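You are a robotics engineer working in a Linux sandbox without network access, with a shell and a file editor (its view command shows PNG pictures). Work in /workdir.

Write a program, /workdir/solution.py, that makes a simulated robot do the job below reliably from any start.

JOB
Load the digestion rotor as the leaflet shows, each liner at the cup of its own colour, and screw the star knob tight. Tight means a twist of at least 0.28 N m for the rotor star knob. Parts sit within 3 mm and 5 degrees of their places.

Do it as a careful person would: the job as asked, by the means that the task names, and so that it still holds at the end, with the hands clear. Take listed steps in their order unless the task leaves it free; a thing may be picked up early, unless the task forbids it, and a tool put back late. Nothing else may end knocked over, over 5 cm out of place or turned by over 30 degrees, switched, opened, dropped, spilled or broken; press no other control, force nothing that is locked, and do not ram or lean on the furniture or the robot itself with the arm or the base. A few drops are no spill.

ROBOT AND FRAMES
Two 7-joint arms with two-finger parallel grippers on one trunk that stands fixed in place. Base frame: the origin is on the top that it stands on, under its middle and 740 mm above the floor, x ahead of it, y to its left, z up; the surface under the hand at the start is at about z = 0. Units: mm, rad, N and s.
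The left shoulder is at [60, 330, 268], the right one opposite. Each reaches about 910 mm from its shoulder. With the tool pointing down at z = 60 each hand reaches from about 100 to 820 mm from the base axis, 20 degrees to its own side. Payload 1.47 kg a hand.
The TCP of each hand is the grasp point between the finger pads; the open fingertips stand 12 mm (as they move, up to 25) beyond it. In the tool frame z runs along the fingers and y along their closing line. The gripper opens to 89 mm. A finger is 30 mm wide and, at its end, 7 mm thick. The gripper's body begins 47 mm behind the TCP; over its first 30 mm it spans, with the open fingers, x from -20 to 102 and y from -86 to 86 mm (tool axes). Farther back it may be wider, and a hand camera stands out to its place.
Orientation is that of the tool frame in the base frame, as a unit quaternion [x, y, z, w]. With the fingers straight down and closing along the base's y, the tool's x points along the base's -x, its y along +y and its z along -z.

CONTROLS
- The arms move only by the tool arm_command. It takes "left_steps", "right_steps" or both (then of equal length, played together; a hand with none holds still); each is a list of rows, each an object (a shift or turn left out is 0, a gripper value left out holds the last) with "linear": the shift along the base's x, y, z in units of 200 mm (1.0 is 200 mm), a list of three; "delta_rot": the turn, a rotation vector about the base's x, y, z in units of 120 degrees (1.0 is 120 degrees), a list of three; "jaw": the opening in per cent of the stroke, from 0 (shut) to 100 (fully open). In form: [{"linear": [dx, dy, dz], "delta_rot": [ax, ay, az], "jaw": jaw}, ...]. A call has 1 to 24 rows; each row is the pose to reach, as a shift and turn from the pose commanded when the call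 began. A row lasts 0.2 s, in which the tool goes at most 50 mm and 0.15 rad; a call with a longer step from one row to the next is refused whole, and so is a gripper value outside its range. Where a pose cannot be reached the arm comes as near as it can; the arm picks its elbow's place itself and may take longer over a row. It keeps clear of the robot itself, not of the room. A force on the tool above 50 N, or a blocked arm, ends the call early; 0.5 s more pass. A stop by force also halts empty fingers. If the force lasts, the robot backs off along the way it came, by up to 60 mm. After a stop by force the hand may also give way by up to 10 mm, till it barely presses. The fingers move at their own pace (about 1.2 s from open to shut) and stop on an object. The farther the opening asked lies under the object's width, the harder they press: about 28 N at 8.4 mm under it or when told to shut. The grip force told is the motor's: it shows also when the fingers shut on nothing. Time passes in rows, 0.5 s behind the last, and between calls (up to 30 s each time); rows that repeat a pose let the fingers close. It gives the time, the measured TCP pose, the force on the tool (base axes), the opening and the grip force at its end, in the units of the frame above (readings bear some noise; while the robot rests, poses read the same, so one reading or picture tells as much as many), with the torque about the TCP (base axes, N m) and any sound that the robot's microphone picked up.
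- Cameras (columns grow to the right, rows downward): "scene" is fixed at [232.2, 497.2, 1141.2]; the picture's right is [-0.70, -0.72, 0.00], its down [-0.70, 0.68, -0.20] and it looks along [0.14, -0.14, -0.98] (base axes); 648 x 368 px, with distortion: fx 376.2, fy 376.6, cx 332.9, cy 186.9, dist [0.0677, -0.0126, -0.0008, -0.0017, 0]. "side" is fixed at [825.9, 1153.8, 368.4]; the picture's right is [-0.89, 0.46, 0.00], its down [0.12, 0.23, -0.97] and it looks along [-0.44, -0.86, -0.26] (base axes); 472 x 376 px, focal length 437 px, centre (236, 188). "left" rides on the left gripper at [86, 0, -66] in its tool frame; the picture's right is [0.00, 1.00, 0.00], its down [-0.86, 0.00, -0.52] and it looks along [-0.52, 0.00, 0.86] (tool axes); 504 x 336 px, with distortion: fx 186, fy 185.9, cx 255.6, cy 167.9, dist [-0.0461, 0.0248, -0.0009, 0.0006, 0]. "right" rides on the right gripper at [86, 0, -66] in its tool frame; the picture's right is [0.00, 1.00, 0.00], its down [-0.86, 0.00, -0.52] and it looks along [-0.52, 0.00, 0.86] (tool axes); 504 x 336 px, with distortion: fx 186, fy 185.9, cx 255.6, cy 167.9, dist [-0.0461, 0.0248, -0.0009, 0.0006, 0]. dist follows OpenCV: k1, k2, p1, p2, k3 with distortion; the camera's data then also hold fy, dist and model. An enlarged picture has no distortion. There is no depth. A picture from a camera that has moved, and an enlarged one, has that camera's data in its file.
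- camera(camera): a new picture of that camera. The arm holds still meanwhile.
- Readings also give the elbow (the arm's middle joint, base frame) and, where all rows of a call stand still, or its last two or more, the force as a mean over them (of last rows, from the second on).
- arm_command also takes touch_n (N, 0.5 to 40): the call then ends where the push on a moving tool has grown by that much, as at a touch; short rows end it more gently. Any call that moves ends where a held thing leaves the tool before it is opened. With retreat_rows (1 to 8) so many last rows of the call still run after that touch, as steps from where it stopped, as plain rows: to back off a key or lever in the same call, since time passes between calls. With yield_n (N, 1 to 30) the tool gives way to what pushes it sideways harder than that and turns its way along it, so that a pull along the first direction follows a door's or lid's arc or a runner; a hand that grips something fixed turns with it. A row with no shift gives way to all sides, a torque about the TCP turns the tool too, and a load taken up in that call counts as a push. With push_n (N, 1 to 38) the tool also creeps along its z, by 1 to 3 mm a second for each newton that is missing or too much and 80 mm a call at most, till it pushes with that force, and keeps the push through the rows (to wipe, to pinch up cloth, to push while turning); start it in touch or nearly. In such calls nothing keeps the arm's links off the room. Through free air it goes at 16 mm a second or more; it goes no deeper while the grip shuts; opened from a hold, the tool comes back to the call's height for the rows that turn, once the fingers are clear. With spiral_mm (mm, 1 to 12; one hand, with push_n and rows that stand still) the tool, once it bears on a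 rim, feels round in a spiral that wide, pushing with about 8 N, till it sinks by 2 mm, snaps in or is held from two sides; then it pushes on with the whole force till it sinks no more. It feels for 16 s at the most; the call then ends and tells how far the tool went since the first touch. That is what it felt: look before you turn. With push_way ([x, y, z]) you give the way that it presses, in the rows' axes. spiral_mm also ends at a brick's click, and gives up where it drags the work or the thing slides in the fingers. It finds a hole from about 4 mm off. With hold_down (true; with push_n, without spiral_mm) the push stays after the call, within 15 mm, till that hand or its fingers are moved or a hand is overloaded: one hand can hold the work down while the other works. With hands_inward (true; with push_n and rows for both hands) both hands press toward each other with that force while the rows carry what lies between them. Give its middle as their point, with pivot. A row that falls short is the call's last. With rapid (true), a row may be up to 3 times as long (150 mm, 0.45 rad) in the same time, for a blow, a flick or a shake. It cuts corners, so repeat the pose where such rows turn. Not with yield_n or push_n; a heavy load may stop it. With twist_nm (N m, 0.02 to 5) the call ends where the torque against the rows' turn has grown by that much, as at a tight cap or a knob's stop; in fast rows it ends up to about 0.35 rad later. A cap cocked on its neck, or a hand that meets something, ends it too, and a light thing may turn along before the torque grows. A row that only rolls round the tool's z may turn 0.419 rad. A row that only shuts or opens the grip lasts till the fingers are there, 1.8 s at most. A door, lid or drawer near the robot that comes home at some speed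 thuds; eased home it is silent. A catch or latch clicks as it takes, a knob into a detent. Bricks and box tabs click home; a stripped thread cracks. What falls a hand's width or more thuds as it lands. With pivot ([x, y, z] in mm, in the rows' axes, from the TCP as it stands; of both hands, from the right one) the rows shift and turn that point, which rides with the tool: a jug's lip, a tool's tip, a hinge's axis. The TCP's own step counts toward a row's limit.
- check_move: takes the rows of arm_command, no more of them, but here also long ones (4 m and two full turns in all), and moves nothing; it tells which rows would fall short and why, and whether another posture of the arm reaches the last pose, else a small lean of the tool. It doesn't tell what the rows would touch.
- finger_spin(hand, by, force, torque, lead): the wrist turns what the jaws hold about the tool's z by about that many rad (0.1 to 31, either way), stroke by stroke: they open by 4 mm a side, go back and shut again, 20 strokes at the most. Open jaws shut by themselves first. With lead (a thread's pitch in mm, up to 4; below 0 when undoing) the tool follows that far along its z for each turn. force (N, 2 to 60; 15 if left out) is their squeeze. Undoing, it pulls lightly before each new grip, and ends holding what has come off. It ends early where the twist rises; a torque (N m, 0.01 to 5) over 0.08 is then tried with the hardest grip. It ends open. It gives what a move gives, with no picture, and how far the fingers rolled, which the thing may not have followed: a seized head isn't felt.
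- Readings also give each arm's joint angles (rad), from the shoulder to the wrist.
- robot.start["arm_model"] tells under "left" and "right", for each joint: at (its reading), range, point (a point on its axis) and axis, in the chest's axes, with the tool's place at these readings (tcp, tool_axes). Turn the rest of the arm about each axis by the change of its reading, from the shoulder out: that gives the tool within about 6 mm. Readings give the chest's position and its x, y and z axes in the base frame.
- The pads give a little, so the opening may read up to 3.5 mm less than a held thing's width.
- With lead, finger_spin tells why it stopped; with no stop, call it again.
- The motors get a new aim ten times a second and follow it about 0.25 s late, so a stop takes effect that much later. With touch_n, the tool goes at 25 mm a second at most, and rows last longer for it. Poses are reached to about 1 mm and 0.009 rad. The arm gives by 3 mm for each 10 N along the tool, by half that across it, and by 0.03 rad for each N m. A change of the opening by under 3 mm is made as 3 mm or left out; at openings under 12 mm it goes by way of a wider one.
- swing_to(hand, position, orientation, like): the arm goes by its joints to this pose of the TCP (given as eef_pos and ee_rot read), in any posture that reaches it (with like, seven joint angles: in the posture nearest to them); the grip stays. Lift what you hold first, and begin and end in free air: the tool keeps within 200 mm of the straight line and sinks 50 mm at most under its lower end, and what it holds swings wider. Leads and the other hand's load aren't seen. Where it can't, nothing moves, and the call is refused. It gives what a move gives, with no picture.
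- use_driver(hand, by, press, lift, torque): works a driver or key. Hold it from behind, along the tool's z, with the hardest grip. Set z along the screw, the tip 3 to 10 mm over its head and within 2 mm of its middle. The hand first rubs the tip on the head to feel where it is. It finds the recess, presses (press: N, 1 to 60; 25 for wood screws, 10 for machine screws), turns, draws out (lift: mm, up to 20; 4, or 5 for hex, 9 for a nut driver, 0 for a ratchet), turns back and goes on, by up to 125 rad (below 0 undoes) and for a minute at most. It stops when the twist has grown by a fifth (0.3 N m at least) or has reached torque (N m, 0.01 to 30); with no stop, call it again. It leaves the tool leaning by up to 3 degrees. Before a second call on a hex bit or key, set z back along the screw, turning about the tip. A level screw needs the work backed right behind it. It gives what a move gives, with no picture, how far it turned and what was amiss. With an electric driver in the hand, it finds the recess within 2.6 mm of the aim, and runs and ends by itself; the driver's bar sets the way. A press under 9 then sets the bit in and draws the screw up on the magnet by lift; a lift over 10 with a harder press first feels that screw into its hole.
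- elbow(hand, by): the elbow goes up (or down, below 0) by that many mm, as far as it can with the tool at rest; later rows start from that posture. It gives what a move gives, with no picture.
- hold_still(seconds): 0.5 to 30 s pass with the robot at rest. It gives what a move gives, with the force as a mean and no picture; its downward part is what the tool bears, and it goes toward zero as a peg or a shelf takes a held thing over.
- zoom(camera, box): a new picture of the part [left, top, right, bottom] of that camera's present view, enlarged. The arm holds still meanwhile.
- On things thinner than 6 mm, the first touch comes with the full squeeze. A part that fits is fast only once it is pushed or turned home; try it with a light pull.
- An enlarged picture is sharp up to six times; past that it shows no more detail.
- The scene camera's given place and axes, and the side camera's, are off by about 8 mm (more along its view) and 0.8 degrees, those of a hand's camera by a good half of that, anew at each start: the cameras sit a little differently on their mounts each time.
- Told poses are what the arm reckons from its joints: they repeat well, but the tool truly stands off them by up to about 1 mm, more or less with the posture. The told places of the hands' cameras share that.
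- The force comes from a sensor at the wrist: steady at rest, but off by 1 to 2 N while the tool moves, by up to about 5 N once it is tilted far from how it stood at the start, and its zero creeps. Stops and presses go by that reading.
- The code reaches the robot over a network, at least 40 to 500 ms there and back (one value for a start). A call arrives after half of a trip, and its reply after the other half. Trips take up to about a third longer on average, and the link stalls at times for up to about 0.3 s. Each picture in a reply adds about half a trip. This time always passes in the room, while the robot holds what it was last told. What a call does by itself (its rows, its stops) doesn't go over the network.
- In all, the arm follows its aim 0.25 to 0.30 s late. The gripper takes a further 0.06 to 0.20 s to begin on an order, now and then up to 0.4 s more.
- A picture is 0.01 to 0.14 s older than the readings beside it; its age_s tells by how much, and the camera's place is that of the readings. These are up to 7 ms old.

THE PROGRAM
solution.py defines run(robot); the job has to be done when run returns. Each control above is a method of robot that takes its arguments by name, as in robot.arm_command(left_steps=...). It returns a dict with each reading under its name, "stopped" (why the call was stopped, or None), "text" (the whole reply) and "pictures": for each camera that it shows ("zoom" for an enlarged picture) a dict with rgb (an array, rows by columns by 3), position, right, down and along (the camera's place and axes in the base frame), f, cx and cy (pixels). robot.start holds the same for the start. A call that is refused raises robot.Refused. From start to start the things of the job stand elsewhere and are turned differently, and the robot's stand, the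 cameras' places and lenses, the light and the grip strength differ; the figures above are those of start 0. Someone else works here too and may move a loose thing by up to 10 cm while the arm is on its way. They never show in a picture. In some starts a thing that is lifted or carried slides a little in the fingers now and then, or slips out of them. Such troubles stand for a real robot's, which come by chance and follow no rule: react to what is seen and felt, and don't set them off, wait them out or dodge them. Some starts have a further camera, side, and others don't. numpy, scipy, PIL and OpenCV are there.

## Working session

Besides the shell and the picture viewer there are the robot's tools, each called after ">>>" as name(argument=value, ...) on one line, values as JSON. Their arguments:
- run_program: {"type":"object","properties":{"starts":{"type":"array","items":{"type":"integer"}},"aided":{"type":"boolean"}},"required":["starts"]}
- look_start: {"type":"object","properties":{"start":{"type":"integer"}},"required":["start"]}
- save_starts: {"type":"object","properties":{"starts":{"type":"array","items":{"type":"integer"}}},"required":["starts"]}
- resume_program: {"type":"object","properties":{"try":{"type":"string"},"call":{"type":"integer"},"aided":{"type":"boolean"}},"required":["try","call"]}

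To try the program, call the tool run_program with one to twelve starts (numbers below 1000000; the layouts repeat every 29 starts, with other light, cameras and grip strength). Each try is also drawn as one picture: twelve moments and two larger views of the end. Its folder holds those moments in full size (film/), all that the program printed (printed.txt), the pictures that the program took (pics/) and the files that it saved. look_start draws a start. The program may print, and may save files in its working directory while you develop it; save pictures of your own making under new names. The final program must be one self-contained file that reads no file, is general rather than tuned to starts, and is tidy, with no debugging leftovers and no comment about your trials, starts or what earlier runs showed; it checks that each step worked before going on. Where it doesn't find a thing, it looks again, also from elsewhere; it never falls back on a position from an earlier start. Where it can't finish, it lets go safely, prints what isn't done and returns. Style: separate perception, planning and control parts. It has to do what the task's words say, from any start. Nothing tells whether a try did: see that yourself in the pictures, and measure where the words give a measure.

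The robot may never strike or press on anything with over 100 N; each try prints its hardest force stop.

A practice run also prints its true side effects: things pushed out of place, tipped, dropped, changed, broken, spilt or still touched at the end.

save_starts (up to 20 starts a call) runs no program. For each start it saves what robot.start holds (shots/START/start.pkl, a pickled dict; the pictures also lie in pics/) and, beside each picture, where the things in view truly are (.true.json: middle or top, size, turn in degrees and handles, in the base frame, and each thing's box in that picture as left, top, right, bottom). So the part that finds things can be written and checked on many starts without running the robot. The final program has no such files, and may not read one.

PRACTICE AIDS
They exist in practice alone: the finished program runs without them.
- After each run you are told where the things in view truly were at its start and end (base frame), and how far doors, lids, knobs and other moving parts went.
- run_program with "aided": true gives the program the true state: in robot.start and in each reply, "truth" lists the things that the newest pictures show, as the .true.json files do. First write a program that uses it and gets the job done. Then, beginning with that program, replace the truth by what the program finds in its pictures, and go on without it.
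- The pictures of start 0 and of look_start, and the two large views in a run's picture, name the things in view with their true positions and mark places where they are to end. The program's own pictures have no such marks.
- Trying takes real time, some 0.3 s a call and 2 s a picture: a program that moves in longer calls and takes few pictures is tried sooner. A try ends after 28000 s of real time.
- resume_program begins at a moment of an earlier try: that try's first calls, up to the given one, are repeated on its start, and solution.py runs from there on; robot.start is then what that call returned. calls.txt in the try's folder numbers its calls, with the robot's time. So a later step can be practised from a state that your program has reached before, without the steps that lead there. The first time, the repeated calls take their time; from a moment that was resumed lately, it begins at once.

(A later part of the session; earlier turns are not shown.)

```bash
cd /workdir; cat src/i_job.py
```

```text
# ======================================================================================
# The job
# ======================================================================================

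class Unfinished(Exception):
    """The job can't be carried on."""


class RotorInDoubt(Trouble):
    """The rotor, or what is on it, is not as it was thought to be."""


class GripInDoubt(Trouble):
    """The held part may not sit in the fingers as it was thought to."""


class TableInDoubt(Trouble):
    """The hand has met something where nothing was thought to be."""


SETBACKS = Trouble, ValueError, cv2.error   # a fit that breaks down is tried again, too
SEAT_HEIGHTS = {SLEEVE: 14.0, LINER: 14.0, LID: 110.0, CROSS: 123.0, KNOB: 153.0}   # of a seated part's underside
AIMED_TWIST, LEAST_TWIST = 0.45, 0.36   # N m, both with a margin over the 0.28 that is asked
SUPPORTS = {LINER: SLEEVE, LID: LINER}
GOOD_PLAN = 6.0   # the worth from which no better plan is looked for
HANDY = -10.0     # the worth from which a grip on a fallen part is likely to stand it up
SURE = 0.6   # the outline score from which a thing counts as seen


@dataclass(frozen=True)
class Seat:
    """Where a part belongs: at one of the four cups, or on the spindle."""
    kind: Kind
    cup: int = None
    colour: str = None

    def __str__(self):
        return self.kind.name + (f" at the {self.colour} cup" if self.colour else "")

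    @property
    def pose(self):
        """In the rotor's frame."""
        middle = np.zeros(3) if self.cup is None else CUP_CIRCLE * toward(self.cup * np.pi / 2)
        return Pose.standing(*middle[:2], SEAT_HEIGHTS[self.kind])

    @property
    def rim(self):
        """The height at which the part's underside meets what it goes into or over."""
        if self.kind in SUPPORTS:
            return SEAT_HEIGHTS[SUPPORTS[self.kind]] + SUPPORTS[self.kind].height
        return CUP_TOP if self.kind is SLEEVE else SPINDLE_TOP

    @property
    def brink(self):
        """The height of the part's underside at which it is lined up, with the rim in view below it."""
        return self.rim + (55 if self.kind is CROSS else 35)

    @property
    def hover(self):
        """The height at which the part's underside is carried over the rotor."""
        return max(OVER_ROTOR, self.brink)

    def let_go(self, hold):
        """How far over its seat a part is let go: fingers can't follow a liner all the way into its sleeve."""
        if self.kind is not LINER:
            return 0.0
        lowest = hold.inverse().place(hand_skin(GRIPS[LINER].width))[:, 2].min()
        return max(self.rim + 3.0 - self.pose.p[2] - lowest, 0.0)

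    def holds(self, part):
        """Whether a part, with its pose in the rotor's frame, sits well within the tolerances."""
        off = part.middle - self.pose.place(part.kind.height / 2 * UP)
        askew = abs(wrap(part.pose.yaw, np.pi / 2)) if part.kind is CROSS else 0.0
        return level_distance(off, 0) < 2.7 and abs(off[2]) < 2.4 and max(part.pose.tilt, askew) < 0.06

    def bears(self, part):
        """Whether a part, with its pose in the rotor's frame, is on this seat, well or not."""
        off = part.pose.p - self.pose.p
        return part.pose.tilt < 0.1 and level_distance(off, 0) < 5 and -5 < off[2] < 13

    def takes(self, part):
        return part.kind is self.kind and (part.kind is not LINER or part.colour == self.colour)


@dataclass
class Plan:
    """How a part is to be taken."""
    worth: float
    hand: Hand
    part: Thing
    tool: Pose
    width: float    # of the part where it is gripped
    spare: float = PICK_SPARE
    direct: bool = False   # whether this grip can also seat it


class Bench:
    """What is known of the table, and the looking that keeps it up to date."""

    def __init__(self, robot):
        self.robot = robot
        self.hands = [Hand(robot, side) for side in ("left", "right")]
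        self.hand, self.idle = self.hands
        self.rotor = self.leaflet = self.colours = None
        self.doubt = 35.0
        self.loose = []     # parts on the table
        self.lost = []      # parts that are no longer where they were last seen
        self.loaded = {}    # seat: part, with its pose in the rotor's frame
        self.table = []     # spots where parts have stood

    # ---- What is known

    def assembly(self):
        return dict(zip(self.loaded, carried(self.rotor.pose, self.loaded.values())))

    def things(self):
        return [self.rotor, *self.assembly().values(), *self.loose]

    def room(self, other_arm=None):
        """What is in the way of the working arm, or of the idle one if the other arm's shape is given."""
        other_arm = self.idle.shape() if other_arm is None else other_arm
        return Room(self.things() + self.lost + MAST + other_arm, self.leaflet, self.doubt)

    def room_for(self, hand):
        """What will be in a hand's way once it is the working one."""
        return self.room() if hand is self.hand else self.room(self.hand.arm.shape(self.berths(self.hand)[0]))

    def berths(self, hand):
        other = next(other for other in self.hands if other is not hand)
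        return parking_poses(hand.arm, self.room([]), np.linspace(other.arm.shoulder, self.rotor.pose.p, 8))

    def screens(self, but=None):
        """What may hide a thing from the working hand's camera."""
        hand = self.hand
        near = [fingers(hand.tool, hand.gap)] + ([hand.load] if hand.held else [])
        return [thing for thing in self.things() + MAST + hand.shape(0.0)[:2] + near
                if but is None or thing.kind is not but.kind or np.linalg.norm(thing.pose.p - but.pose.p) > 12]

    def free_spots(self, arm, room):
        """Spots of the table to leave a part at, those with much room round them and easy to reach first."""
        spots = np.array([(a + b) / 2 for a, b in itertools.combinations_with_replacement(self.table, 2)]) * [1, 1, 0]
        worth = np.minimum(room.distance(spots + 10 * UP), 90) - 0.03 * level_distance(spots, self.rotor.pose.p)
        worth -= 0.2 * np.maximum(np.abs(level_distance(spots, arm.shoulder) - 430) - 110, 0)
        chosen = []
        for spot in spots[np.argsort(-worth)]:
            if len(chosen) < 15 and all(level_distance(spot, other) > 50 for other in chosen):
                chosen.append(spot)
        return chosen

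    def missing(self):
        """The kinds of which fewer parts are known than the kit has."""
        known = [*self.loose, *self.loaded.values(), *([self.hand.held] if self.hand.held else [])]
        return [kind for kind, count in KIT.items() if sum(part.kind is kind for part in known) < count]

    # ---- The first survey

    def survey(self):
        self.find_rotor_and_leaflet()
        self.hands.sort(key=lambda hand: level_distance(hand.arm.shoulder, self.rotor.pose.p))
        self.take_over(self.hands[0])
        pictures = []
        for picture in self.tour(self.rotor.pose.p, 350.0):
            pictures.append(picture)
            self.look_for_standing(picture)
        leaflet, evidence = refine_leaflet(pictures, self.leaflet)
        if evidence > 0.4:
            self.leaflet, self.doubt = leaflet, 6.0
        self.search()

    def find_rotor_and_leaflet(self):
        pictures = [Picture(self.robot.start["pictures"][name]) for name in ("scene", "left", "right")]
        for roll in (0.0, 1.6, -1.6, None):
            self.leaflet, evidence = find_leaflet(pictures[-6:])
            centre = self.leaflet.place([0, -150, 0]) if evidence > 0.35 else np.array([350.0, 0, 0])
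            pose, self.colours, score = max((find_rotor(picture, centre, 450) for picture in pictures[-3:]),
                                            key=lambda found: found[2])
            if evidence > 0.35 and score > 0.5:
                self.rotor = Thing(ROTOR, pose)
                return
            if roll is not None:
                for hand in self.hands:
                    start = polar(hand.arm, hand.tool)
                    with suppress(Trouble):
                        hand.follow([polar_leg(hand.arm, start, np.array([start[0], 300, 500, roll, 0, 0, 0]))])
                pictures += [Picture(self.robot.camera(camera="scene")["pictures"]["scene"])]
                pictures += [hand.picture() for hand in self.hands]
        raise Unfinished("the rotor and its leaflet were not found")

    def take_over(self, hand):
        """Makes a hand the working one, with the other arm parked."""
        self.hand, self.idle = sorted(self.hands, key=lambda other: other is not hand)
        self.park(self.idle, self.room(hand.shape()))
        if not hand.calibrated:
            self.calibrate()

    def park(self, hand, room):
        for goal in self.berths(hand)[:12]:
            with suppress(Trouble):
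                hand.travel(goal, room)
                return

    def visit(self, spot, height):
        """Takes the hand over a spot with its camera on four sides in turn, yielding at each."""
        rolls = np.array([-2.2, -0.75, 0.75, 2.2]) * (-1 if self.hand.arm.roll(self.hand.tool) > 0 else 1)
        for roll in rolls:
            goal = viewing_pose(self.hand.arm, self.room(), spot, height, roll, self.hand.skin())
            if goal is not None:
                with suppress(Trouble):
                    self.hand.travel(goal, self.room())
                    yield

    def tour(self, spot, height):
        return (self.hand.picture() for _ in self.visit(spot, height))

    def calibrate(self):
        """Finds how the hand's camera sits on its mount, and with that the rotor's true place."""
        for height in (265.0, 310.0, 240.0, 285.0):
            self.hand.mount[:] = 0
            sightings = []
            for _ in self.visit(self.rotor.pose.p, height):
                picture = self.hand.close_up(self.rotor.pose.place(arc(115 if sightings else 140, 12, 16)[0]))
                rotor = self.sight_rotor(picture, 27.0)
                if rotor is not None:
                    sightings.append((picture, rotor))
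                    self.rotor = Thing(ROTOR, Pose.standing(*rotor.pose.p[:2], yaw=rotor.pose.yaw))
            if len(sightings) >= 3:
                rotor, misfit = fit_mount(sightings, self.rotor, self.loaded.values())
                log("calibration", self.hand.side, self.hand.mount[:3] * 1e3, self.hand.mount[3:], misfit, [t.score for _, t in sightings])
                if misfit < 0.45:
                    self.rotor, self.hand.calibrated = rotor, True
                    return
        raise Unfinished("the rotor could not be measured")

    def sight_rotor(self, picture, depth):
        """The rotor as it appears in a picture, from a camera whose distance is in doubt by `depth`; or None."""
        riders = self.loaded.values()
        if riders:
            rotor, colours = find_loaded_rotor(picture, self.rotor, riders, self.colours), self.colours
        else:
            pose, colours, _ = find_rotor(picture, self.rotor.pose.p, 130)
            quarter = colours.index(self.colours[0])
            rotor = Thing(ROTOR, pose @ Pose.standing(0, 0, yaw=quarter * np.pi / 2))
            colours = colours[quarter:] + colours[:quarter]
        rotor = settle_at_any_depth(picture, rotor, carried(rotor.pose, riders), 4.5, depth)
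        rotor = fit_pose(picture, rotor, carried(rotor.pose, riders), HELD if depth else STANDING)
        log("sight rotor", rotor.score, rotor.pose.p, rotor.pose.yaw)
        if rotor.score < 0.4:
            return None
        self.colours = colours
        return rotor

    def check_rotor(self):
        """Looks at the rotor from above until it is seen; returns whether it has moved."""
        before = self.rotor.pose
        for _ in self.visit(before.p, 330.0):
            rotor = self.sight_rotor(self.hand.close_up(before.place(arc(200, 12, 16)[0])), 0.0)
            if rotor is not None:
                self.rotor = Thing(ROTOR, Pose.standing(*rotor.pose.p[:2], yaw=rotor.pose.yaw))
                return level_distance(rotor.pose.p, before.p) > 4 or abs(wrap(rotor.pose.yaw - before.yaw)) > 0.05
        raise Unfinished("the rotor is no longer to be seen")

    # ---- Keeping track of the loose parts

    def bare_room(self):
        """What stands on the table and stays there when an arm moves."""
        return replace(self.room(), things=self.things() + MAST + [hand.shape(0.0)[0] for hand in self.hands])

    def admit(self, picture, part):
        """Counts a part in if a close-up bears it out and it is none of those already known."""
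        if part.kind is LINER:
            part.colour = band_colour(picture, part, self.screens())
        known = [*self.loose, *self.assembly().values()]
        named = part.kind is not LINER or part.colour not in [other.colour for other in known] + [None]
        apart = all(np.linalg.norm(part.middle - other.middle) > 24 for other in known)
        solid = part.stands or part.kind is CROSS or see_through(picture, part, self.things()) < 0.85
        log("found", part.kind.name, part.middle, np.degrees(part.pose.tilt), part.score, part.colour, coloured_like(picture, part), apart, "" if part.stands else see_through(picture, part, self.things()))
        if part.score > SURE and named and apart and solid and coloured_like(picture, part):
            self.loose.append(part)
            self.lost = [other for other in self.lost if other.kind in self.missing()]
            return True
        return False

    def look_for_standing(self, picture):
        """Adds the missing parts that a wide picture hints at."""
        room = self.bare_room()
        hints = find_parts(picture, self.missing(), self.rotor.pose.p, 640, self.screens(), room.could_stand)
        for hint in [hint for hint in hints if hint.score > 0.35][:20]:
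            if hint.kind in self.missing() and room.in_front(hint.top, picture.pose.p):
                close = self.hand.close_up(thing_skin(hint))
                part = fit_pose(close, settle(close, hint, self.screens(), 7.5, any_yaw=True), self.screens(), STANDING)
                if self.admit(close, part) and not self.lost:
                    self.table.append(part.pose.p)

    def look_for_fallen(self, spot):
        """Adds the lost parts that lie round a spot, on the table or on other things."""
        room, screens = self.bare_room(), self.screens()
        picture = self.hand.close_up(spot * [1, 1, 0] + arc(190.0, 20.0, 16)[0])
        eye = picture.pose.p
        debug_picture(picture, [], [], "search")

        def could_lie(middles):
            return (room.distance(middles, 30.0) > 5) & ~hidden(middles, eye, room.things) & room.in_front(middles, eye)

        near_rotor = level_distance(spot, self.rotor.pose.p) <= 150
        for perched, kind in itertools.product((False, True) if near_rotor else (False,), KIT):
            if not any(part.kind is kind for part in self.lost):
                continue
            search = (self.rotor.pose.p, 120.0, PERCHES) if perched else (spot, 240.0, RESTS[kind])
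< truncated lines 311-662 >
        with self.trying(planned):
            hand.travel(planned.raised(OVER_PARTS), bench.room())
            self.glance_at_held()
            tool = place @ hand.held.pose.inverse()
            if not tool.is_near(planned, 8.0, 0.06):
                raise Trouble("the part has slid in the fingers")
            hand.check_way(tool)
            hand.move(tool.raised(30), 25.0)
            hand.feel_down(tool.raised(-tool.place(hand_skin(round(hand.gap)))[:, 2].min() - 5), [tool.p[2]])
        self.check_grip()
        part = hand.load
        log("  down", hand.tool.p - tool.p, hand.read("contact_force"), hand.read("joint angles"))
        hand.release()
        if part.upright and abs(part.lowest) < 6:
            bench.loose.append(replace(part, pose=Pose.standing(*part.pose.p[:2], yaw=part.pose.yaw)))
        else:
            bench.lost.append(part)
        hand.move(tool.raised(OVER_PARTS), 30.0)
        bench.search(far=False)

    # ---- Seating a part

    def measure_held(self, picture):
        hand = self.hand
        self.check_grip()
        shade = fingers(hand.tool, hand.gap - 4.0)   # right beside the pads, a part's edges are lost in their shade
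        seen = find_held(picture, hand.load, hand.tool, [shade])
        change = hand.held.pose.inverse() @ hand.tool.inverse() @ seen.pose  # dev
        log("held", seen.score, "shift", change.p, "turn", Rotation.from_matrix(change.R).as_rotvec(degrees=True), "gap", hand.gap)
        debug_picture(picture, [seen], [shade], "held")
        if seen.score < (0.5 if seen.pose.is_near(hand.load.pose, 4.0, 0.1) else SURE):
            raise GripInDoubt("the part in the fingers could not be made out")
        hand.held = replace(hand.held, pose=hand.tool.inverse() @ seen.pose)

    def measure(self, picture, thing, slack):
        screens = self.bench.screens(thing)
        seen = fit_pose(picture, settle(picture, thing, screens, 4.5), screens, slack)
        log("measure", thing.kind.name, seen.score, "shift", seen.pose.p - thing.pose.p, "top", seen.top - thing.top, "tilt", np.degrees(seen.pose.tilt))
        debug_picture(picture, [seen], screens, "measure")
        if seen.score < 0.35:
            raise RotorInDoubt(f"the {thing.kind.name} is not where it was")
        return seen

    def aim(self, seat, place, whole):
        """Measures the held part and its seat in one picture; returns the part's pose when seated."""
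        bench, hand = self.bench, self.hand
        below = replace(seat, kind=SUPPORTS.get(seat.kind))
        support = bench.rotor if whole or below not in bench.loaded else bench.assembly()[below]
        picture = hand.close_up(np.vstack([thing_skin(hand.load), thing_skin(support)]))
        self.measure_held(picture)
        seen = self.measure(picture, support, STANDING if support is bench.rotor else LEANING)
        if support is bench.rotor:
            bench.rotor = replace(seen, pose=Pose.standing(*seen.pose.p, yaw=seen.pose.yaw))
            middle = bench.rotor.pose.place(seat.pose.p)
        else:
            middle = seen.top + (seat.pose.p[2] - seat.rim) * UP
            ideal = (bench.rotor.pose.place(seat.pose.p) - middle) * [1, 1, 0]
            middle += ideal * min(0.4 / np.linalg.norm(ideal), 1.0)
        yaw = place.yaw - (wrap(place.yaw - bench.rotor.pose.yaw, np.pi / 2) if seat.kind is CROSS else 0)
        return Pose.standing(*middle, yaw=yaw)

    def insert(self, seat):
        """Takes the held part to its seat, lowers it by feel, and lets go."""
        bench, hand = self.bench, self.hand
        place = self.line_up(seat)
        over_seat = self.lower(seat, place @ hand.held.pose.inverse())
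        if seat.kind is KNOB:
            # The thread is started before the fingers open, so that the knob stays on.
            turnable = free_turns(hand.arm, bench.room(), hand.tool)[1] * KNOB_STEP
            hand.twist(max(turnable, -4.5), axis=place.p, push_n=5.0)
            log("  twisted", hand.load.pose.p - place.p, hand.read("contact_force"))
        pose = hand.load.pose.raised(0.0 if seat.kind is KNOB else -over_seat)
        bench.loaded[seat] = replace(hand.held, pose=bench.rotor.pose.inverse() @ pose)
        hand.release()
        hand.move(hand.tool.raised(max(70.0, OVER_ROTOR + 25 - hand.tool.p[2])), 20.0)

    def line_up(self, seat):
        """Brings the held part straight over its seat; returns the part's pose when seated."""
        hand = self.hand
        options = self.put_options(hand, seat, hand.held, hand.width)
        if not options:
            raise Trouble("this grip can't seat the part")
        if seat.kind is KNOB:
            options.sort(key=lambda option: -min(hand.arm.roll(option[1]), 2.1) - min(option[0], 8))
        tool = options[0][1]
        self.tried.append(tool)
        log("put", seat, options[0][0], polar(hand.arm, tool))
        place = tool @ hand.held.pose
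        hand.travel(tool.raised(seat.hover - place.p[2]), self.bench.room())
        place = self.aim(seat, place, whole=True)
        for _ in range(3):
            hand.move(place.raised(seat.brink - place.p[2]) @ hand.held.pose.inverse(), 25.0)
            place = self.aim(seat, place, whole=False)
            log("  off", hand.load.pose.p - place.p, np.degrees(hand.load.pose.tilt), hand.read("joint angles"))
            if level_distance(hand.load.pose.p, place.p) < 1.5 and hand.load.pose.tilt < 0.03:
                break
        return place

    def lower(self, seat, tool):
        """Lowers the held part toward the tool pose that seats it; returns how far over its seat it has stopped."""
        hand, above = self.hand, self.hand.tool.p[2]
        hand.check_way(tool.raised(seat.let_go(hand.held.pose)))
        rim = tool.p[2] + seat.rim - seat.pose.p[2]
        hand.move(tool.raised(rim - tool.p[2] + 8), 15.0)
        edges = [rim, tool.p[2]] + {CROSS: [tool.p[2] + 15], KNOB: [rim - 5]}.get(seat.kind, [])
        free = THREAD_LENGTH if seat.kind is KNOB else seat.let_go(hand.held.pose)
        beyond = 0.0 if seat.kind is LINER and free > 2 else 5.0
        touched = False
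        for touch in (4.0, 7.0, 10.0, 10.0):   # a part that only rubs on the way goes on
            touched |= hand.feel_down(tool.raised(free - beyond), edges, touch)
            self.check_grip()
            if hand.tool.p[2] < tool.p[2] + free + 1.5 or hand.read("contact_force")[2] > 6:
                break
        short = hand.tool.p[2] - tool.p[2] - free
        log("  down", touched, "short", short, hand.tool.p - tool.p, hand.read("contact_force"), hand.gap)
        if short <= 3.5 and (touched or free):
            return free + short
        hand.move(hand.tool.raised(above - hand.tool.p[2]), 10.0)
        if short > 3.5:
            raise GripInDoubt(f"the part stopped {short:.0f} mm short of its seat")
        raise RotorInDoubt("the part did not meet its seat")

    def sight(self, seat):
        """Measures a loaded part from where the hand is or, failing that, from other sides."""
        bench, hand = self.bench, self.hand
        for _ in itertools.chain([None], bench.visit(bench.assembly()[seat].pose.p, 265.0)):
            part = bench.assembly()[seat]
            with suppress(Trouble):
                picture = hand.close_up(thing_skin(part))
                seen = self.measure_knob(picture, part) if seat.kind is KNOB else self.measure(picture, part, LEANING)
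                log("  coloured", coloured_like(picture, seen))
                plain = SURE if seat.kind is KNOB else 0.75
                if seen.score > plain or seen.score > 0.5 and coloured_like(picture, seen):
                    bench.loaded[seat] = replace(seen, pose=bench.rotor.pose.inverse() @ seen.pose)
                    return seen
        return None

    def inspect(self, seat):
        """Checks that a part sits in its place, and takes it out again if not."""
        bench, hand = self.bench, self.hand
        part = self.sight(seat)
        if part is None:
            bench.lost.append(bench.assembly()[seat])
            del bench.loaded[seat]
            raise Trouble("the part is not in its seat")
        log("  seated", seat, bench.loaded[seat].pose.p - seat.pose.p, np.degrees(part.pose.tilt))
        if seat.kind is KNOB or seat.holds(bench.loaded[seat]):
            return
        room = bench.room().cleared(part.pose.p, SLEEVE, LINER, part.kind)
        for lean in np.radians(LEANS):
            for _, tool in pick_poses(hand.arm, room, part, lean, GRIPS[part.kind].depths[-1])[:1]:
                rise = seat.hover - part.pose.p[2]
                hand.set_gap(GRIPS[part.kind].width + RELEASE_SPARE)
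                hand.travel(tool.raised(rise), bench.room())
                self.grip(part, tool, GRIPS[part.kind].width)
                self.unstick()
                del bench.loaded[seat]
                hand.move(tool.raised(rise), 8.0)
                raise Trouble("the part sat off its place")
        raise Unfinished(f"the {seat} sits off its place")

    # ---- The knob

    def measure_knob(self, picture, knob):
        """The knob on the spindle, at any height of the thread and any turn."""
        screens = self.bench.screens(knob)
        guesses = [replace(knob, pose=Pose.standing(*knob.pose.p[:2], SEAT_HEIGHTS[KNOB] + height))
                   for height in np.arange(0, THREAD_LENGTH + 1, 1.5)]
        seen = best_scoring(settle(picture, guess, screens, 4.5, any_yaw=True) for guess in guesses)
        seen = fit_pose(picture, seen, screens, UPRIGHT)
        log("knob off axis", seen.pose.p - self.bench.rotor.pose.p)
        log("measure knob", seen.score, seen.pose.p - knob.pose.p, seen.pose.p[2], seen.pose.yaw)
        debug_picture(picture, [seen], screens, "knob")
        if seen.score < 0.35:
            raise Trouble("the knob could not be made out")
        return seen

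    def tighten(self):
        """Runs the knob down its thread, stroke by stroke, and tightens it; returns the twist."""
        bench, hand, seat = self.bench, self.hand, Seat(KNOB)
        knob = self.sight(seat)
        if knob is None:
            self.checked.discard(seat)
            raise Trouble("the knob is not to be seen on the spindle")
        room = bench.room().cleared(knob.pose.p, KNOB)
        grips = pick_poses(hand.arm, room, knob, 0.0, 13.0, rise=70.0)
        if not grips:
            raise Unfinished("the knob is out of the hand's reach")
        wrench = Wrench(hand, grips[0][1], *free_turns(hand.arm, room, grips[0][1]))
        log("wrench", wrench.stroke, knob.pose.p[2])
        hand.set_gap(GRIPS[KNOB].width + PICK_SPARE)
        hand.travel(wrench.tool.raised(70), bench.room())
        hand.move(wrench.tool.raised(25), 25.0)
        if hand.feel_down(wrench.tool, touch=5.0):
            raise RotorInDoubt("the hand met something on the way down")
        twist, left = 0.0, knob.pose.p[2] - seat.pose.p[2]
        for _ in range(80):
            if wrench.run(slowly=left - wrench.sunk < 2.0):
                twist = wrench.tighten(AIMED_TWIST)
            if twist >= LEAST_TWIST or wrench.sunk > left + 4.0:
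                break
        hand.set_gap(GRIPS[KNOB].width + PICK_SPARE)
        hand.move(hand.tool.raised(70), 20.0)
        if twist < LEAST_TWIST:
            raise Trouble("the knob did not come tight")
        if self.sight(seat) is None or abs(bench.loaded[seat].pose.p[2] - seat.pose.p[2]) > 2.4:
            raise Trouble("the knob is tight but not down on the cross")
        return twist

    # ---- After trouble

    def recover(self, seat, trouble):
        """Gets the hand back into free air, and the knowledge of the table up to date."""
        bench, hand = self.bench, self.hand
        spot, dropped = hand.tool.p, hand.held and not hand.grips
        if dropped:
            part, hand.held = hand.load, None
            log("lost at", part.pose.p, hand.gap)
            if level_distance(part.pose.p, bench.rotor.pose.p) < 150:
                self.doubt_last_step()
            if seat and seat.takes(part) and level_distance(part.pose.p, bench.rotor.pose.place(seat.pose.p)) < 12:
                bench.loaded[seat] = replace(part, pose=seat.pose)
            else:
                bench.lost.append(replace(part, pose=Pose.standing(*part.pose.p[:2])))
        self.back_off()
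        bench.review(hand.picture())
        if isinstance(trouble, (RotorInDoubt, GripInDoubt)) and bench.check_rotor():
            self.doubt_last_step()
        if isinstance(trouble, TableInDoubt) or dropped and bench.lost:
            bench.look_round(spot, all_sides=True)
        if hand.held is None:
            bench.search(far=False)
        elif isinstance(trouble, GripInDoubt):
            self.set_aside()

    def doubt_last_step(self):
        """Has the parts that lie uppermost on the rotor inspected again."""
        kinds = [seat.kind for seat in self.bench.loaded]
        self.checked = {seat for seat in self.checked if seat.kind is not kinds[-1]}

    def back_off(self):
        """Opens empty fingers, and lifts the hand over the parts on the table."""
        hand = self.hand
        if hand.held is None:
            hand.set_gap(max(hand.gap + 3, hand.width + RELEASE_SPARE))
        lowest = hand.tool.place(hand.skin())[:, 2].min()
        with suppress(Trouble):
            if lowest < OVER_PARTS:
                hand.move(hand.tool.raised(OVER_PARTS - lowest), 20.0)

    # ---- The end

    def outstanding(self):
        """The steps that are not done."""
        if self.bench.rotor is None:
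            return ["everything"]
        return [str(seat) for seat in self.seats() if seat not in self.checked] + ["tightening the knob"]

    def stand_back(self):
        """Sets down what is still held, and takes the hand well clear of the things."""
        hand = self.hand
        for _ in range(3):
            if hand.held and hand.grips:
                with suppress(Unfinished, *SETBACKS):
                    self.back_off()
                    self.set_aside()
        with suppress(Trouble):
            if hand.held and hand.grips:
                hand.feel_down(hand.tool.raised(-hand.load.lowest - 5))
                hand.release()
            hand.held = None
            self.back_off()
            hand.move(hand.tool.raised(max(OVER_ROTOR + 120 - hand.tool.p[2], 0)))
        if self.bench.rotor is not None:
            self.bench.park(hand, self.bench.room())


def run(robot):
    loader = Loader(Bench(robot))
    try:
        loader.bench.survey()
        log("parts", [(part.kind.name, part.colour, part.pose.p.round()[:2].tolist()) for part in loader.bench.loose], loader.bench.missing())
        loader.work()
        print(f"The rotor is loaded and the knob tightened to {loader.twist:.2f} N m.")
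    except (Unfinished, *SETBACKS) as reason:
        print(f"Stopped because {reason}. Not done: {', '.join(loader.outstanding())}.")
    loader.stand_back()
```

```bash
cd /workdir; sed -n 295,490p src/i_job.py
```

```text
    def look_for_fallen(self, spot):
        """Adds the lost parts that lie round a spot, on the table or on other things."""
        room, screens = self.bare_room(), self.screens()
        picture = self.hand.close_up(spot * [1, 1, 0] + arc(190.0, 20.0, 16)[0])
        eye = picture.pose.p
        debug_picture(picture, [], [], "search")

        def could_lie(middles):
            return (room.distance(middles, 30.0) > 5) & ~hidden(middles, eye, room.things) & room.in_front(middles, eye)

        near_rotor = level_distance(spot, self.rotor.pose.p) <= 150
        for perched, kind in itertools.product((False, True) if near_rotor else (False,), KIT):
            if not any(part.kind is kind for part in self.lost):
                continue
            search = (self.rotor.pose.p, 120.0, PERCHES) if perched else (spot, 240.0, RESTS[kind])
            for hint in find_fallen(picture, kind, *search, could_lie)[:4]:
                log("fallen?", kind.name, hint.middle, np.degrees(hint.pose.tilt), hint.score)
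                if kind in self.missing():
                    close = self.hand.close_up(thing_skin(hint, 1.3))
                    part = settle_fallen(close, hint, screens, 8.0)
                    debug_picture(close, [part], screens, "fallen")
                    if shown_share(close, part, screens) > 0.5:
                        self.admit(close, part)

    def review(self, picture):
        """Brings the parts that a picture shows well up to date; those that are gone are looked for in it."""
        for part in list(self.loose):
            screens = self.screens(part)
            if picture.scale(part.top) < 0.5 or level_distance(part.top, picture.pose.p) > 260 \
                    or shown_share(picture, part, screens) < (0.7 if part.stands else 0.5):
                continue
            if part.stands:
                view, seen = picture, fit_pose(picture, settle(picture, part, screens, 6.0), screens, STANDING)
                seen.pose = Pose.standing(*seen.pose.p[:2], yaw=seen.pose.yaw)
            else:
                view = self.hand.close_up(thing_skin(part, 1.3))
                seen = find_again(view, part, screens, 8.0)
                log("review fallen", seen.kind.name, seen.middle, seen.middle - part.middle, np.degrees(seen.pose.tilt), seen.score)
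                debug_picture(view, [seen], screens, "review")
            if seen.score > 0.7 or seen.score > (0.35 if part.stands else 0.5) and coloured_like(view, seen):
                part.pose, part.score = seen.pose, seen.score
            else:
                log("gone", part.kind.name, part.pose.p, seen.score)
                self.loose.remove(part)
                self.lost.append(part)
        if self.missing():
            self.look_for_standing(picture)

    def look_round(self, spot, all_sides=False):
        """Looks at a spot from one side after another, until all parts are known or, if asked, from all sides."""
        for picture in self.tour(spot, 320.0):
            self.review(picture)
            if self.lost:
                self.look_for_fallen(spot)
            if not (all_sides or self.missing()):
                return

    def search(self, far=True):
        """Looks round the spots where parts were lost and then, if `far`, all over the table, until all are known."""
        spots = [part.pose.p for part in self.lost]
        if far:
            grid = self.leaflet.place([(across, back, 0) for across in (-560, -190, 190, 560) for back in (-380, -20)])
            spots += sorted([self.rotor.pose.p, *grid], key=lambda spot: level_distance(spot, self.rotor.pose.p))
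        for spot in spots:
            if self.missing():
                self.look_round(spot)


class Loader:
    """The steps of the leaflet."""
    TRIES = 10

    def __init__(self, bench):
        self.bench = bench
        self.checked = set()   # seats whose parts were seen to sit well
        self.tried = []        # tool poses that the present step has used
        self.twist = None      # of the knob, once it is tight

    @property
    def hand(self):
        return self.bench.hand

    def seats(self):
        """All seats in the leaflet's order; within a step, the cup that is most hemmed in by the robot comes first."""
        bench = self.bench
        cups = sorted(enumerate(bench.colours), key=lambda cup: level_distance(
            bench.rotor.pose.place(Seat(SLEEVE, *cup).pose.p), bench.hands[0].arm.shoulder))
        return [Seat(kind, *cup) for kind in (SLEEVE, LINER, LID) for cup in cups] + [Seat(CROSS), Seat(KNOB)]

    def work(self):
        """Goes through the steps in their order, trying again after any trouble."""
        troubles = Counter()
        while self.twist is None:
            seat = next((seat for seat in self.seats() if seat not in self.checked), None)
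            try:
                if seat is None:
                    self.twist = self.tighten()
                else:
                    self.load(seat)
            except SETBACKS as trouble:
                log("TRACE", "" if isinstance(trouble, Trouble) else __import__("traceback").format_exc())
                print(f"{seat or 'tightening'}: {trouble}")
                troubles[seat] += 1
                if troubles[seat] == self.TRIES:
                    raise Unfinished(f"{self.TRIES} tries at one step failed")
                with suppress(*SETBACKS):
                    self.recover(seat, trouble)

    def load(self, seat):
        if self.hand.held:
            self.check_grip()
            if not (seat.takes(self.hand.held) and self.put_options(self.hand, seat, self.hand.held, self.hand.width)):
                self.set_aside()
        if self.hand.held is None:
            self.fetch(seat)
        if seat not in self.bench.loaded:
            self.insert(seat)
        self.inspect(seat)
        self.checked.add(seat)
        self.tried.clear()
        self.hand.wary = False

    @contextmanager
    def trying(self, tool):
        """Notes a tool pose that leads to trouble."""
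        try:
            yield
        except Trouble:
            self.tried.append(tool)
            raise

    def untried_first(self, hand, options):
        """Ranks (worth, tool pose) pairs anew, so that a second try differs from the first.

        Where the arm fell short, it is to differ in the lean or in the hand.
        """
        def doubts(tool):
            balked = [other for other in hand.balked if np.linalg.norm(tool.p - other.p) < 40]
            same_lean = sum(abs(tool.tilt - other.tilt) < 0.08 for other in balked)
            return sum(tool.is_near(other, 15.0, 0.15) for other in self.tried) + len(balked) + same_lean

        return sorted(((worth - 8 * doubts(tool), tool) for worth, tool in options), key=lambda option: -option[0])

    # ---- Taking a part

    def put_options(self, hand, seat, held, width, room=None):
        """Tool poses at which a hand seats a part held in this way, best first."""
        rotor, let_go = self.bench.rotor.pose, seat.let_go(held.pose)
        if -held.pose.R[2, 2] < np.cos(0.15 if seat.kind is KNOB else 0.65) or let_go > 32:
            return []
        place = rotor @ seat.pose.raised(let_go)
        outward = None if seat.cup is None else heading(place.p - rotor.p)
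        room = (room or self.bench.room()).cleared(place.p, SLEEVE, LINER)
        turns = QUARTER_TURNS if seat.kind is CROSS else ANY_TURN
        gap, rise = width + RELEASE_SPARE, seat.hover - place.p[2]
        return self.untried_first(hand, put_poses(hand.arm, room, held.pose, gap, place, turns, rise, outward))

    def plans(self, hand, seat, parts):
        """Ways for a hand to take one of these standing parts for a seat."""
        plans, room, grip = [], self.bench.room_for(hand), GRIPS[seat.kind]
        styles = [(12 * abs(lean) + 9 * grip.depths.index(depth), lean, depth)
                  for lean in np.radians(LEANS) for depth in grip.depths]
        for cost, lean, depth in sorted(styles, key=lambda style: style[0]):
            if any(plan.worth > max(11 - cost, 0) for plan in plans):
                break
            for part in parts:
                picks = self.untried_first(hand, pick_poses(hand.arm, room, part, lean, depth))
                for worth, tool in picks[:3 if part.kind is CROSS else 1]:
                    puts = self.put_options(hand, seat, held_by(tool, part), grip.width, room)
                    worth = (min(worth, puts[0][0]) if puts else worth - 45) - cost - 4 * self.bench.hands.index(hand)
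                    plans.append(Plan(worth, hand, part, tool, grip.width, direct=bool(puts)))
        return plans

    def best_plan(self, seat, parts):
        """The best way to take one of these standing parts, or None. The arm nearer to the rotor is asked first."""
        plans = []
        for hand in self.bench.hands:
            if not any(plan.worth > GOOD_PLAN for plan in plans):
                plans += self.plans(hand, seat, parts)
        return max(plans, key=lambda plan: plan.worth, default=None)

    def righting_options(self, hand, part, spare=PICK_SPARE):
        room = self.bench.room_for(hand)
        spots = self.bench.free_spots(hand.arm, room)
        return self.untried_first(hand, righting_poses(hand.arm, room, part, spare, spots))

    def righting_plan(self):
        """The best way to take a part that has fallen, or has landed on something; or None."""
        fallen, plans = [part for part in self.bench.loose if not part.stands], []
        for part in fallen:
            if part.upright and (plan := self.best_plan(self.seat_of(part), [part])):
                return replace(plan, direct=False)
        for hand, spare, part in itertools.product(self.bench.hands, (PICK_SPARE, 7.0), fallen):
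            if not part.upright and not any(plan.worth > HANDY for plan in plans):
                cost = 6 * self.bench.hands.index(hand) + 0.5 * (PICK_SPARE - spare)
```

```bash
cd /workdir; sed -n 490,670p src/i_job.py
```

```text
                cost = 6 * self.bench.hands.index(hand) + 0.5 * (PICK_SPARE - spare)
                plans += [Plan(worth - cost, hand, part, tool, GRIPS[part.kind].girth, spare)
                          for worth, tool in self.righting_options(hand, part, spare)[:1]]
        return max(plans, key=lambda plan: plan.worth, default=None)

    def clearing_plan(self, parts):
        """A way to take away the standing part that is nearest to one of these; or None."""
        def nearness(other):
            return min(distance_to(part, thing_skin(other)).min() for part in parts)

        for other in sorted((other for other in self.bench.loose if other.stands and other not in parts), key=nearness):
            plan = self.best_plan(self.seat_of(other), [other]) if nearness(other) < 70 else None
            if plan is not None:
                return replace(plan, direct=False)
        return None

    def seat_of(self, part):
        return next(seat for seat in self.seats() if seat.takes(part) and seat not in self.bench.loaded)

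    def count_in_seated(self):
        """Counts as loaded what was taken for loose, but is on its seat."""
        bench = self.bench
        for seat, part in itertools.product(self.seats(), list(bench.loose)):
            rider = carried(bench.rotor.pose.inverse(), [part])[0]
            if seat not in bench.loaded and seat.takes(part) and seat.bears(rider):
                bench.loose.remove(part)
                bench.loaded[seat] = rider

    def fetch(self, seat):
        """Takes a part for an empty seat.

        Before that it stands up what has fallen, and moves what is in the way or badly placed.
        """
        bench, looked_again = self.bench, False
        for _ in range(10):
            if seat not in bench.loaded and not any(map(seat.takes, bench.loose)):
                bench.search()
            self.count_in_seated()
            if seat in bench.loaded:
                return
            parts = list(filter(seat.takes, bench.loose))
            if not parts:
                raise Unfinished(f"no part was found for the {seat}")
            standing = [part for part in parts if part.stands]
            plan = self.righting_plan() or self.best_plan(seat, standing) or self.clearing_plan(parts)
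            if plan is None:
                if looked_again:
                    raise Unfinished(f"the part for the {seat} is out of reach")
                bench.look_round(parts[0].pose.p, all_sides=True)
                looked_again = True
                continue
            log("choice", plan.hand.side, plan.worth, plan.direct)
            if plan.hand is not self.hand:
                bench.take_over(plan.hand)
            self.pick(plan)
            if plan.direct:
                return
            self.set_aside()
        raise Trouble("no grip was found that can seat the part")

    def pick(self, plan):
        """Goes over a part, looks at it afresh, grips it and lifts it."""
        bench, hand, part = self.bench, self.hand, plan.part
        planned, gap = replace(part), plan.width + plan.spare
        hand.set_gap(gap)
        with self.trying(plan.tool):
            hand.travel(plan.tool.raised(OVER_PARTS), bench.room())
        bench.review(hand.picture())
        if part not in bench.loose:
            raise Trouble("the part is no longer where it was")
        if planned.upright and part.upright:
            if part.kind.period:
                tool = part.pose @ planned.pose.inverse() @ plan.tool
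            else:
                tool = plan.tool.shifted(part.pose.p - planned.pose.p)
            options = best_descents(hand.arm, bench.room().without(part), [tool], gap, OVER_PARTS)
        else:
            options = [] if planned.upright else self.righting_options(hand, part, plan.spare)
        if not options:
            raise Trouble("the way down to the part is not free")
        tool = max(options, key=lambda option: option[0] + 4 * option[1].is_near(plan.tool, 15.0, 0.15))[1]
        log("pick", part.kind.name, part.colour, part.pose.p, "moved", part.middle - planned.middle, part.score, polar(hand.arm, tool))
        with self.trying(tool):
            if not tool.is_near(plan.tool, 15.0, 0.15):
                hand.travel(tool.raised(OVER_PARTS), bench.room())
            self.grip(part, tool, plan.width)
            self.unstick()
            bench.loose.remove(part)
            hand.move(tool.raised(OVER_PARTS), 30.0)
        self.check_grip()

    def grip(self, part, tool, width):
        """Comes straight down on a part and closes on it, with a look just over it and, if it stands, beside it."""
        hand = self.hand
        hand.check_way(tool)
        hand.move(tool.raised(hand.tool.p[2] - tool.p[2]))
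        brink = thing_skin(part)[:, 2].max() + 8 - tool.place(hand.skin())[:, 2].min()
        for stop in (tool.raised(brink), tool):
            if hand.feel_down(stop, touch=5.0) and hand.tool.p[2] > tool.p[2] + 2.0:
                raise TableInDoubt("the hand met something on the way down")
            if stop is not tool or part.stands:
                seen = self.confirm(part)
        hand.close_on(width, 16.0 if part.toppled and part.kind.small else None)
        held = held_by(hand.tool, seen)
        hand.held = held.shifted(held.middle * [0, -1, 0])

    def confirm(self, part):
        """The part from close by, if it is still where the fingers are heading."""
        picture, screens = self.hand.close_up(thing_skin(part, 1.3)), self.bench.screens(part)
        seen = fit_pose(picture, settle(picture, part, screens, 3.0), screens, STANDING if part.stands else LEANING)
        if seen.score < 0.4 and not part.stands:
            seen = find_again(picture, part, screens, 4.0)
        log("confirm", part.kind.name, seen.score, seen.middle - part.middle, shown_share(picture, part, screens))
        debug_picture(picture, [seen], screens, "confirm")
        if seen.score < 0.4 or level_distance(seen.middle, part.middle) > 4.5:
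            raise Trouble("the part is no longer where it was")
        return seen

    def unstick(self):
        """Lifts a gripped part a little, and leaves it if it doesn't come freely."""
        hand = self.hand
        tool = hand.tool
        if hand.play(straight(tool, tool.raised(12), 4.0), touch_n=10.0) and hand.grips:
            hand.play([tool, tool])
            hand.release()
            raise Trouble("the part does not come free")

    def check_grip(self):
        if not self.hand.grips:
            raise Trouble("the part has left the fingers")

    # ---- Setting a part down

    def set_down_pose(self):
        """A tool pose that leaves the held part on the table, as upright and as easy to take again as may be."""
        hand, room = self.hand, self.bench.room()
        gap, spots = hand.width + RELEASE_SPARE, self.bench.free_spots(hand.arm, room)
        for tilt, rest in rests_of(hand.held, gap):
            lying, tools = tilt > 1.3, []
            turns = ANY_TURN[::4] if lying else ANY_TURN
            for spot in spots:
                options = put_poses(hand.arm, room, rest.inverse(), gap, Pose.standing(*spot), turns, OVER_PARTS)
                for _, tool in self.untried_first(hand, options)[:6 if lying else 1]:
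                    part = carried(tool, [hand.held])[0]
                    if room.distance(thing_skin(part), 30.0).min() > 12:
                        tools.append(tool)
                        if self.is_handy(part):
                            return tool
            if tools:
                return tools[0]
        raise Unfinished(f"there is no free spot to set the {hand.held.kind.name} down")

    def is_handy(self, part):
        """Whether one grip would take a part on from there: to its seat or, if it lies, to standing."""
        if part.upright:
            plan = self.best_plan(self.seat_of(part), [part.shifted(-part.lowest * UP)])
            return plan is not None and plan.direct
        return not part.kind.long or any(worth > HANDY for worth, _ in self.righting_options(self.hand, part))

    def glance_at_held(self):
        """Brings the held part's pose up to date if it can be made out."""
        hand = self.hand
        with suppress(Trouble):
            self.measure_held(hand.close_up(thing_skin(hand.load, 1.5)))
        self.check_grip()

    def set_aside(self):
        """Leaves the held part on the table."""
        bench, hand = self.bench, self.hand
        self.glance_at_held()
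        planned = self.set_down_pose()
        place = planned @ hand.held.pose
        log("set down", hand.held.kind.name, place.p, np.degrees(place.tilt), polar(hand.arm, planned))
        with self.trying(planned):
            hand.travel(planned.raised(OVER_PARTS), bench.room())
            self.glance_at_held()
            tool = place @ hand.held.pose.inverse()
            if not tool.is_near(planned, 8.0, 0.06):
                raise Trouble("the part has slid in the fingers")
            hand.check_way(tool)
            hand.move(tool.raised(30), 25.0)
```

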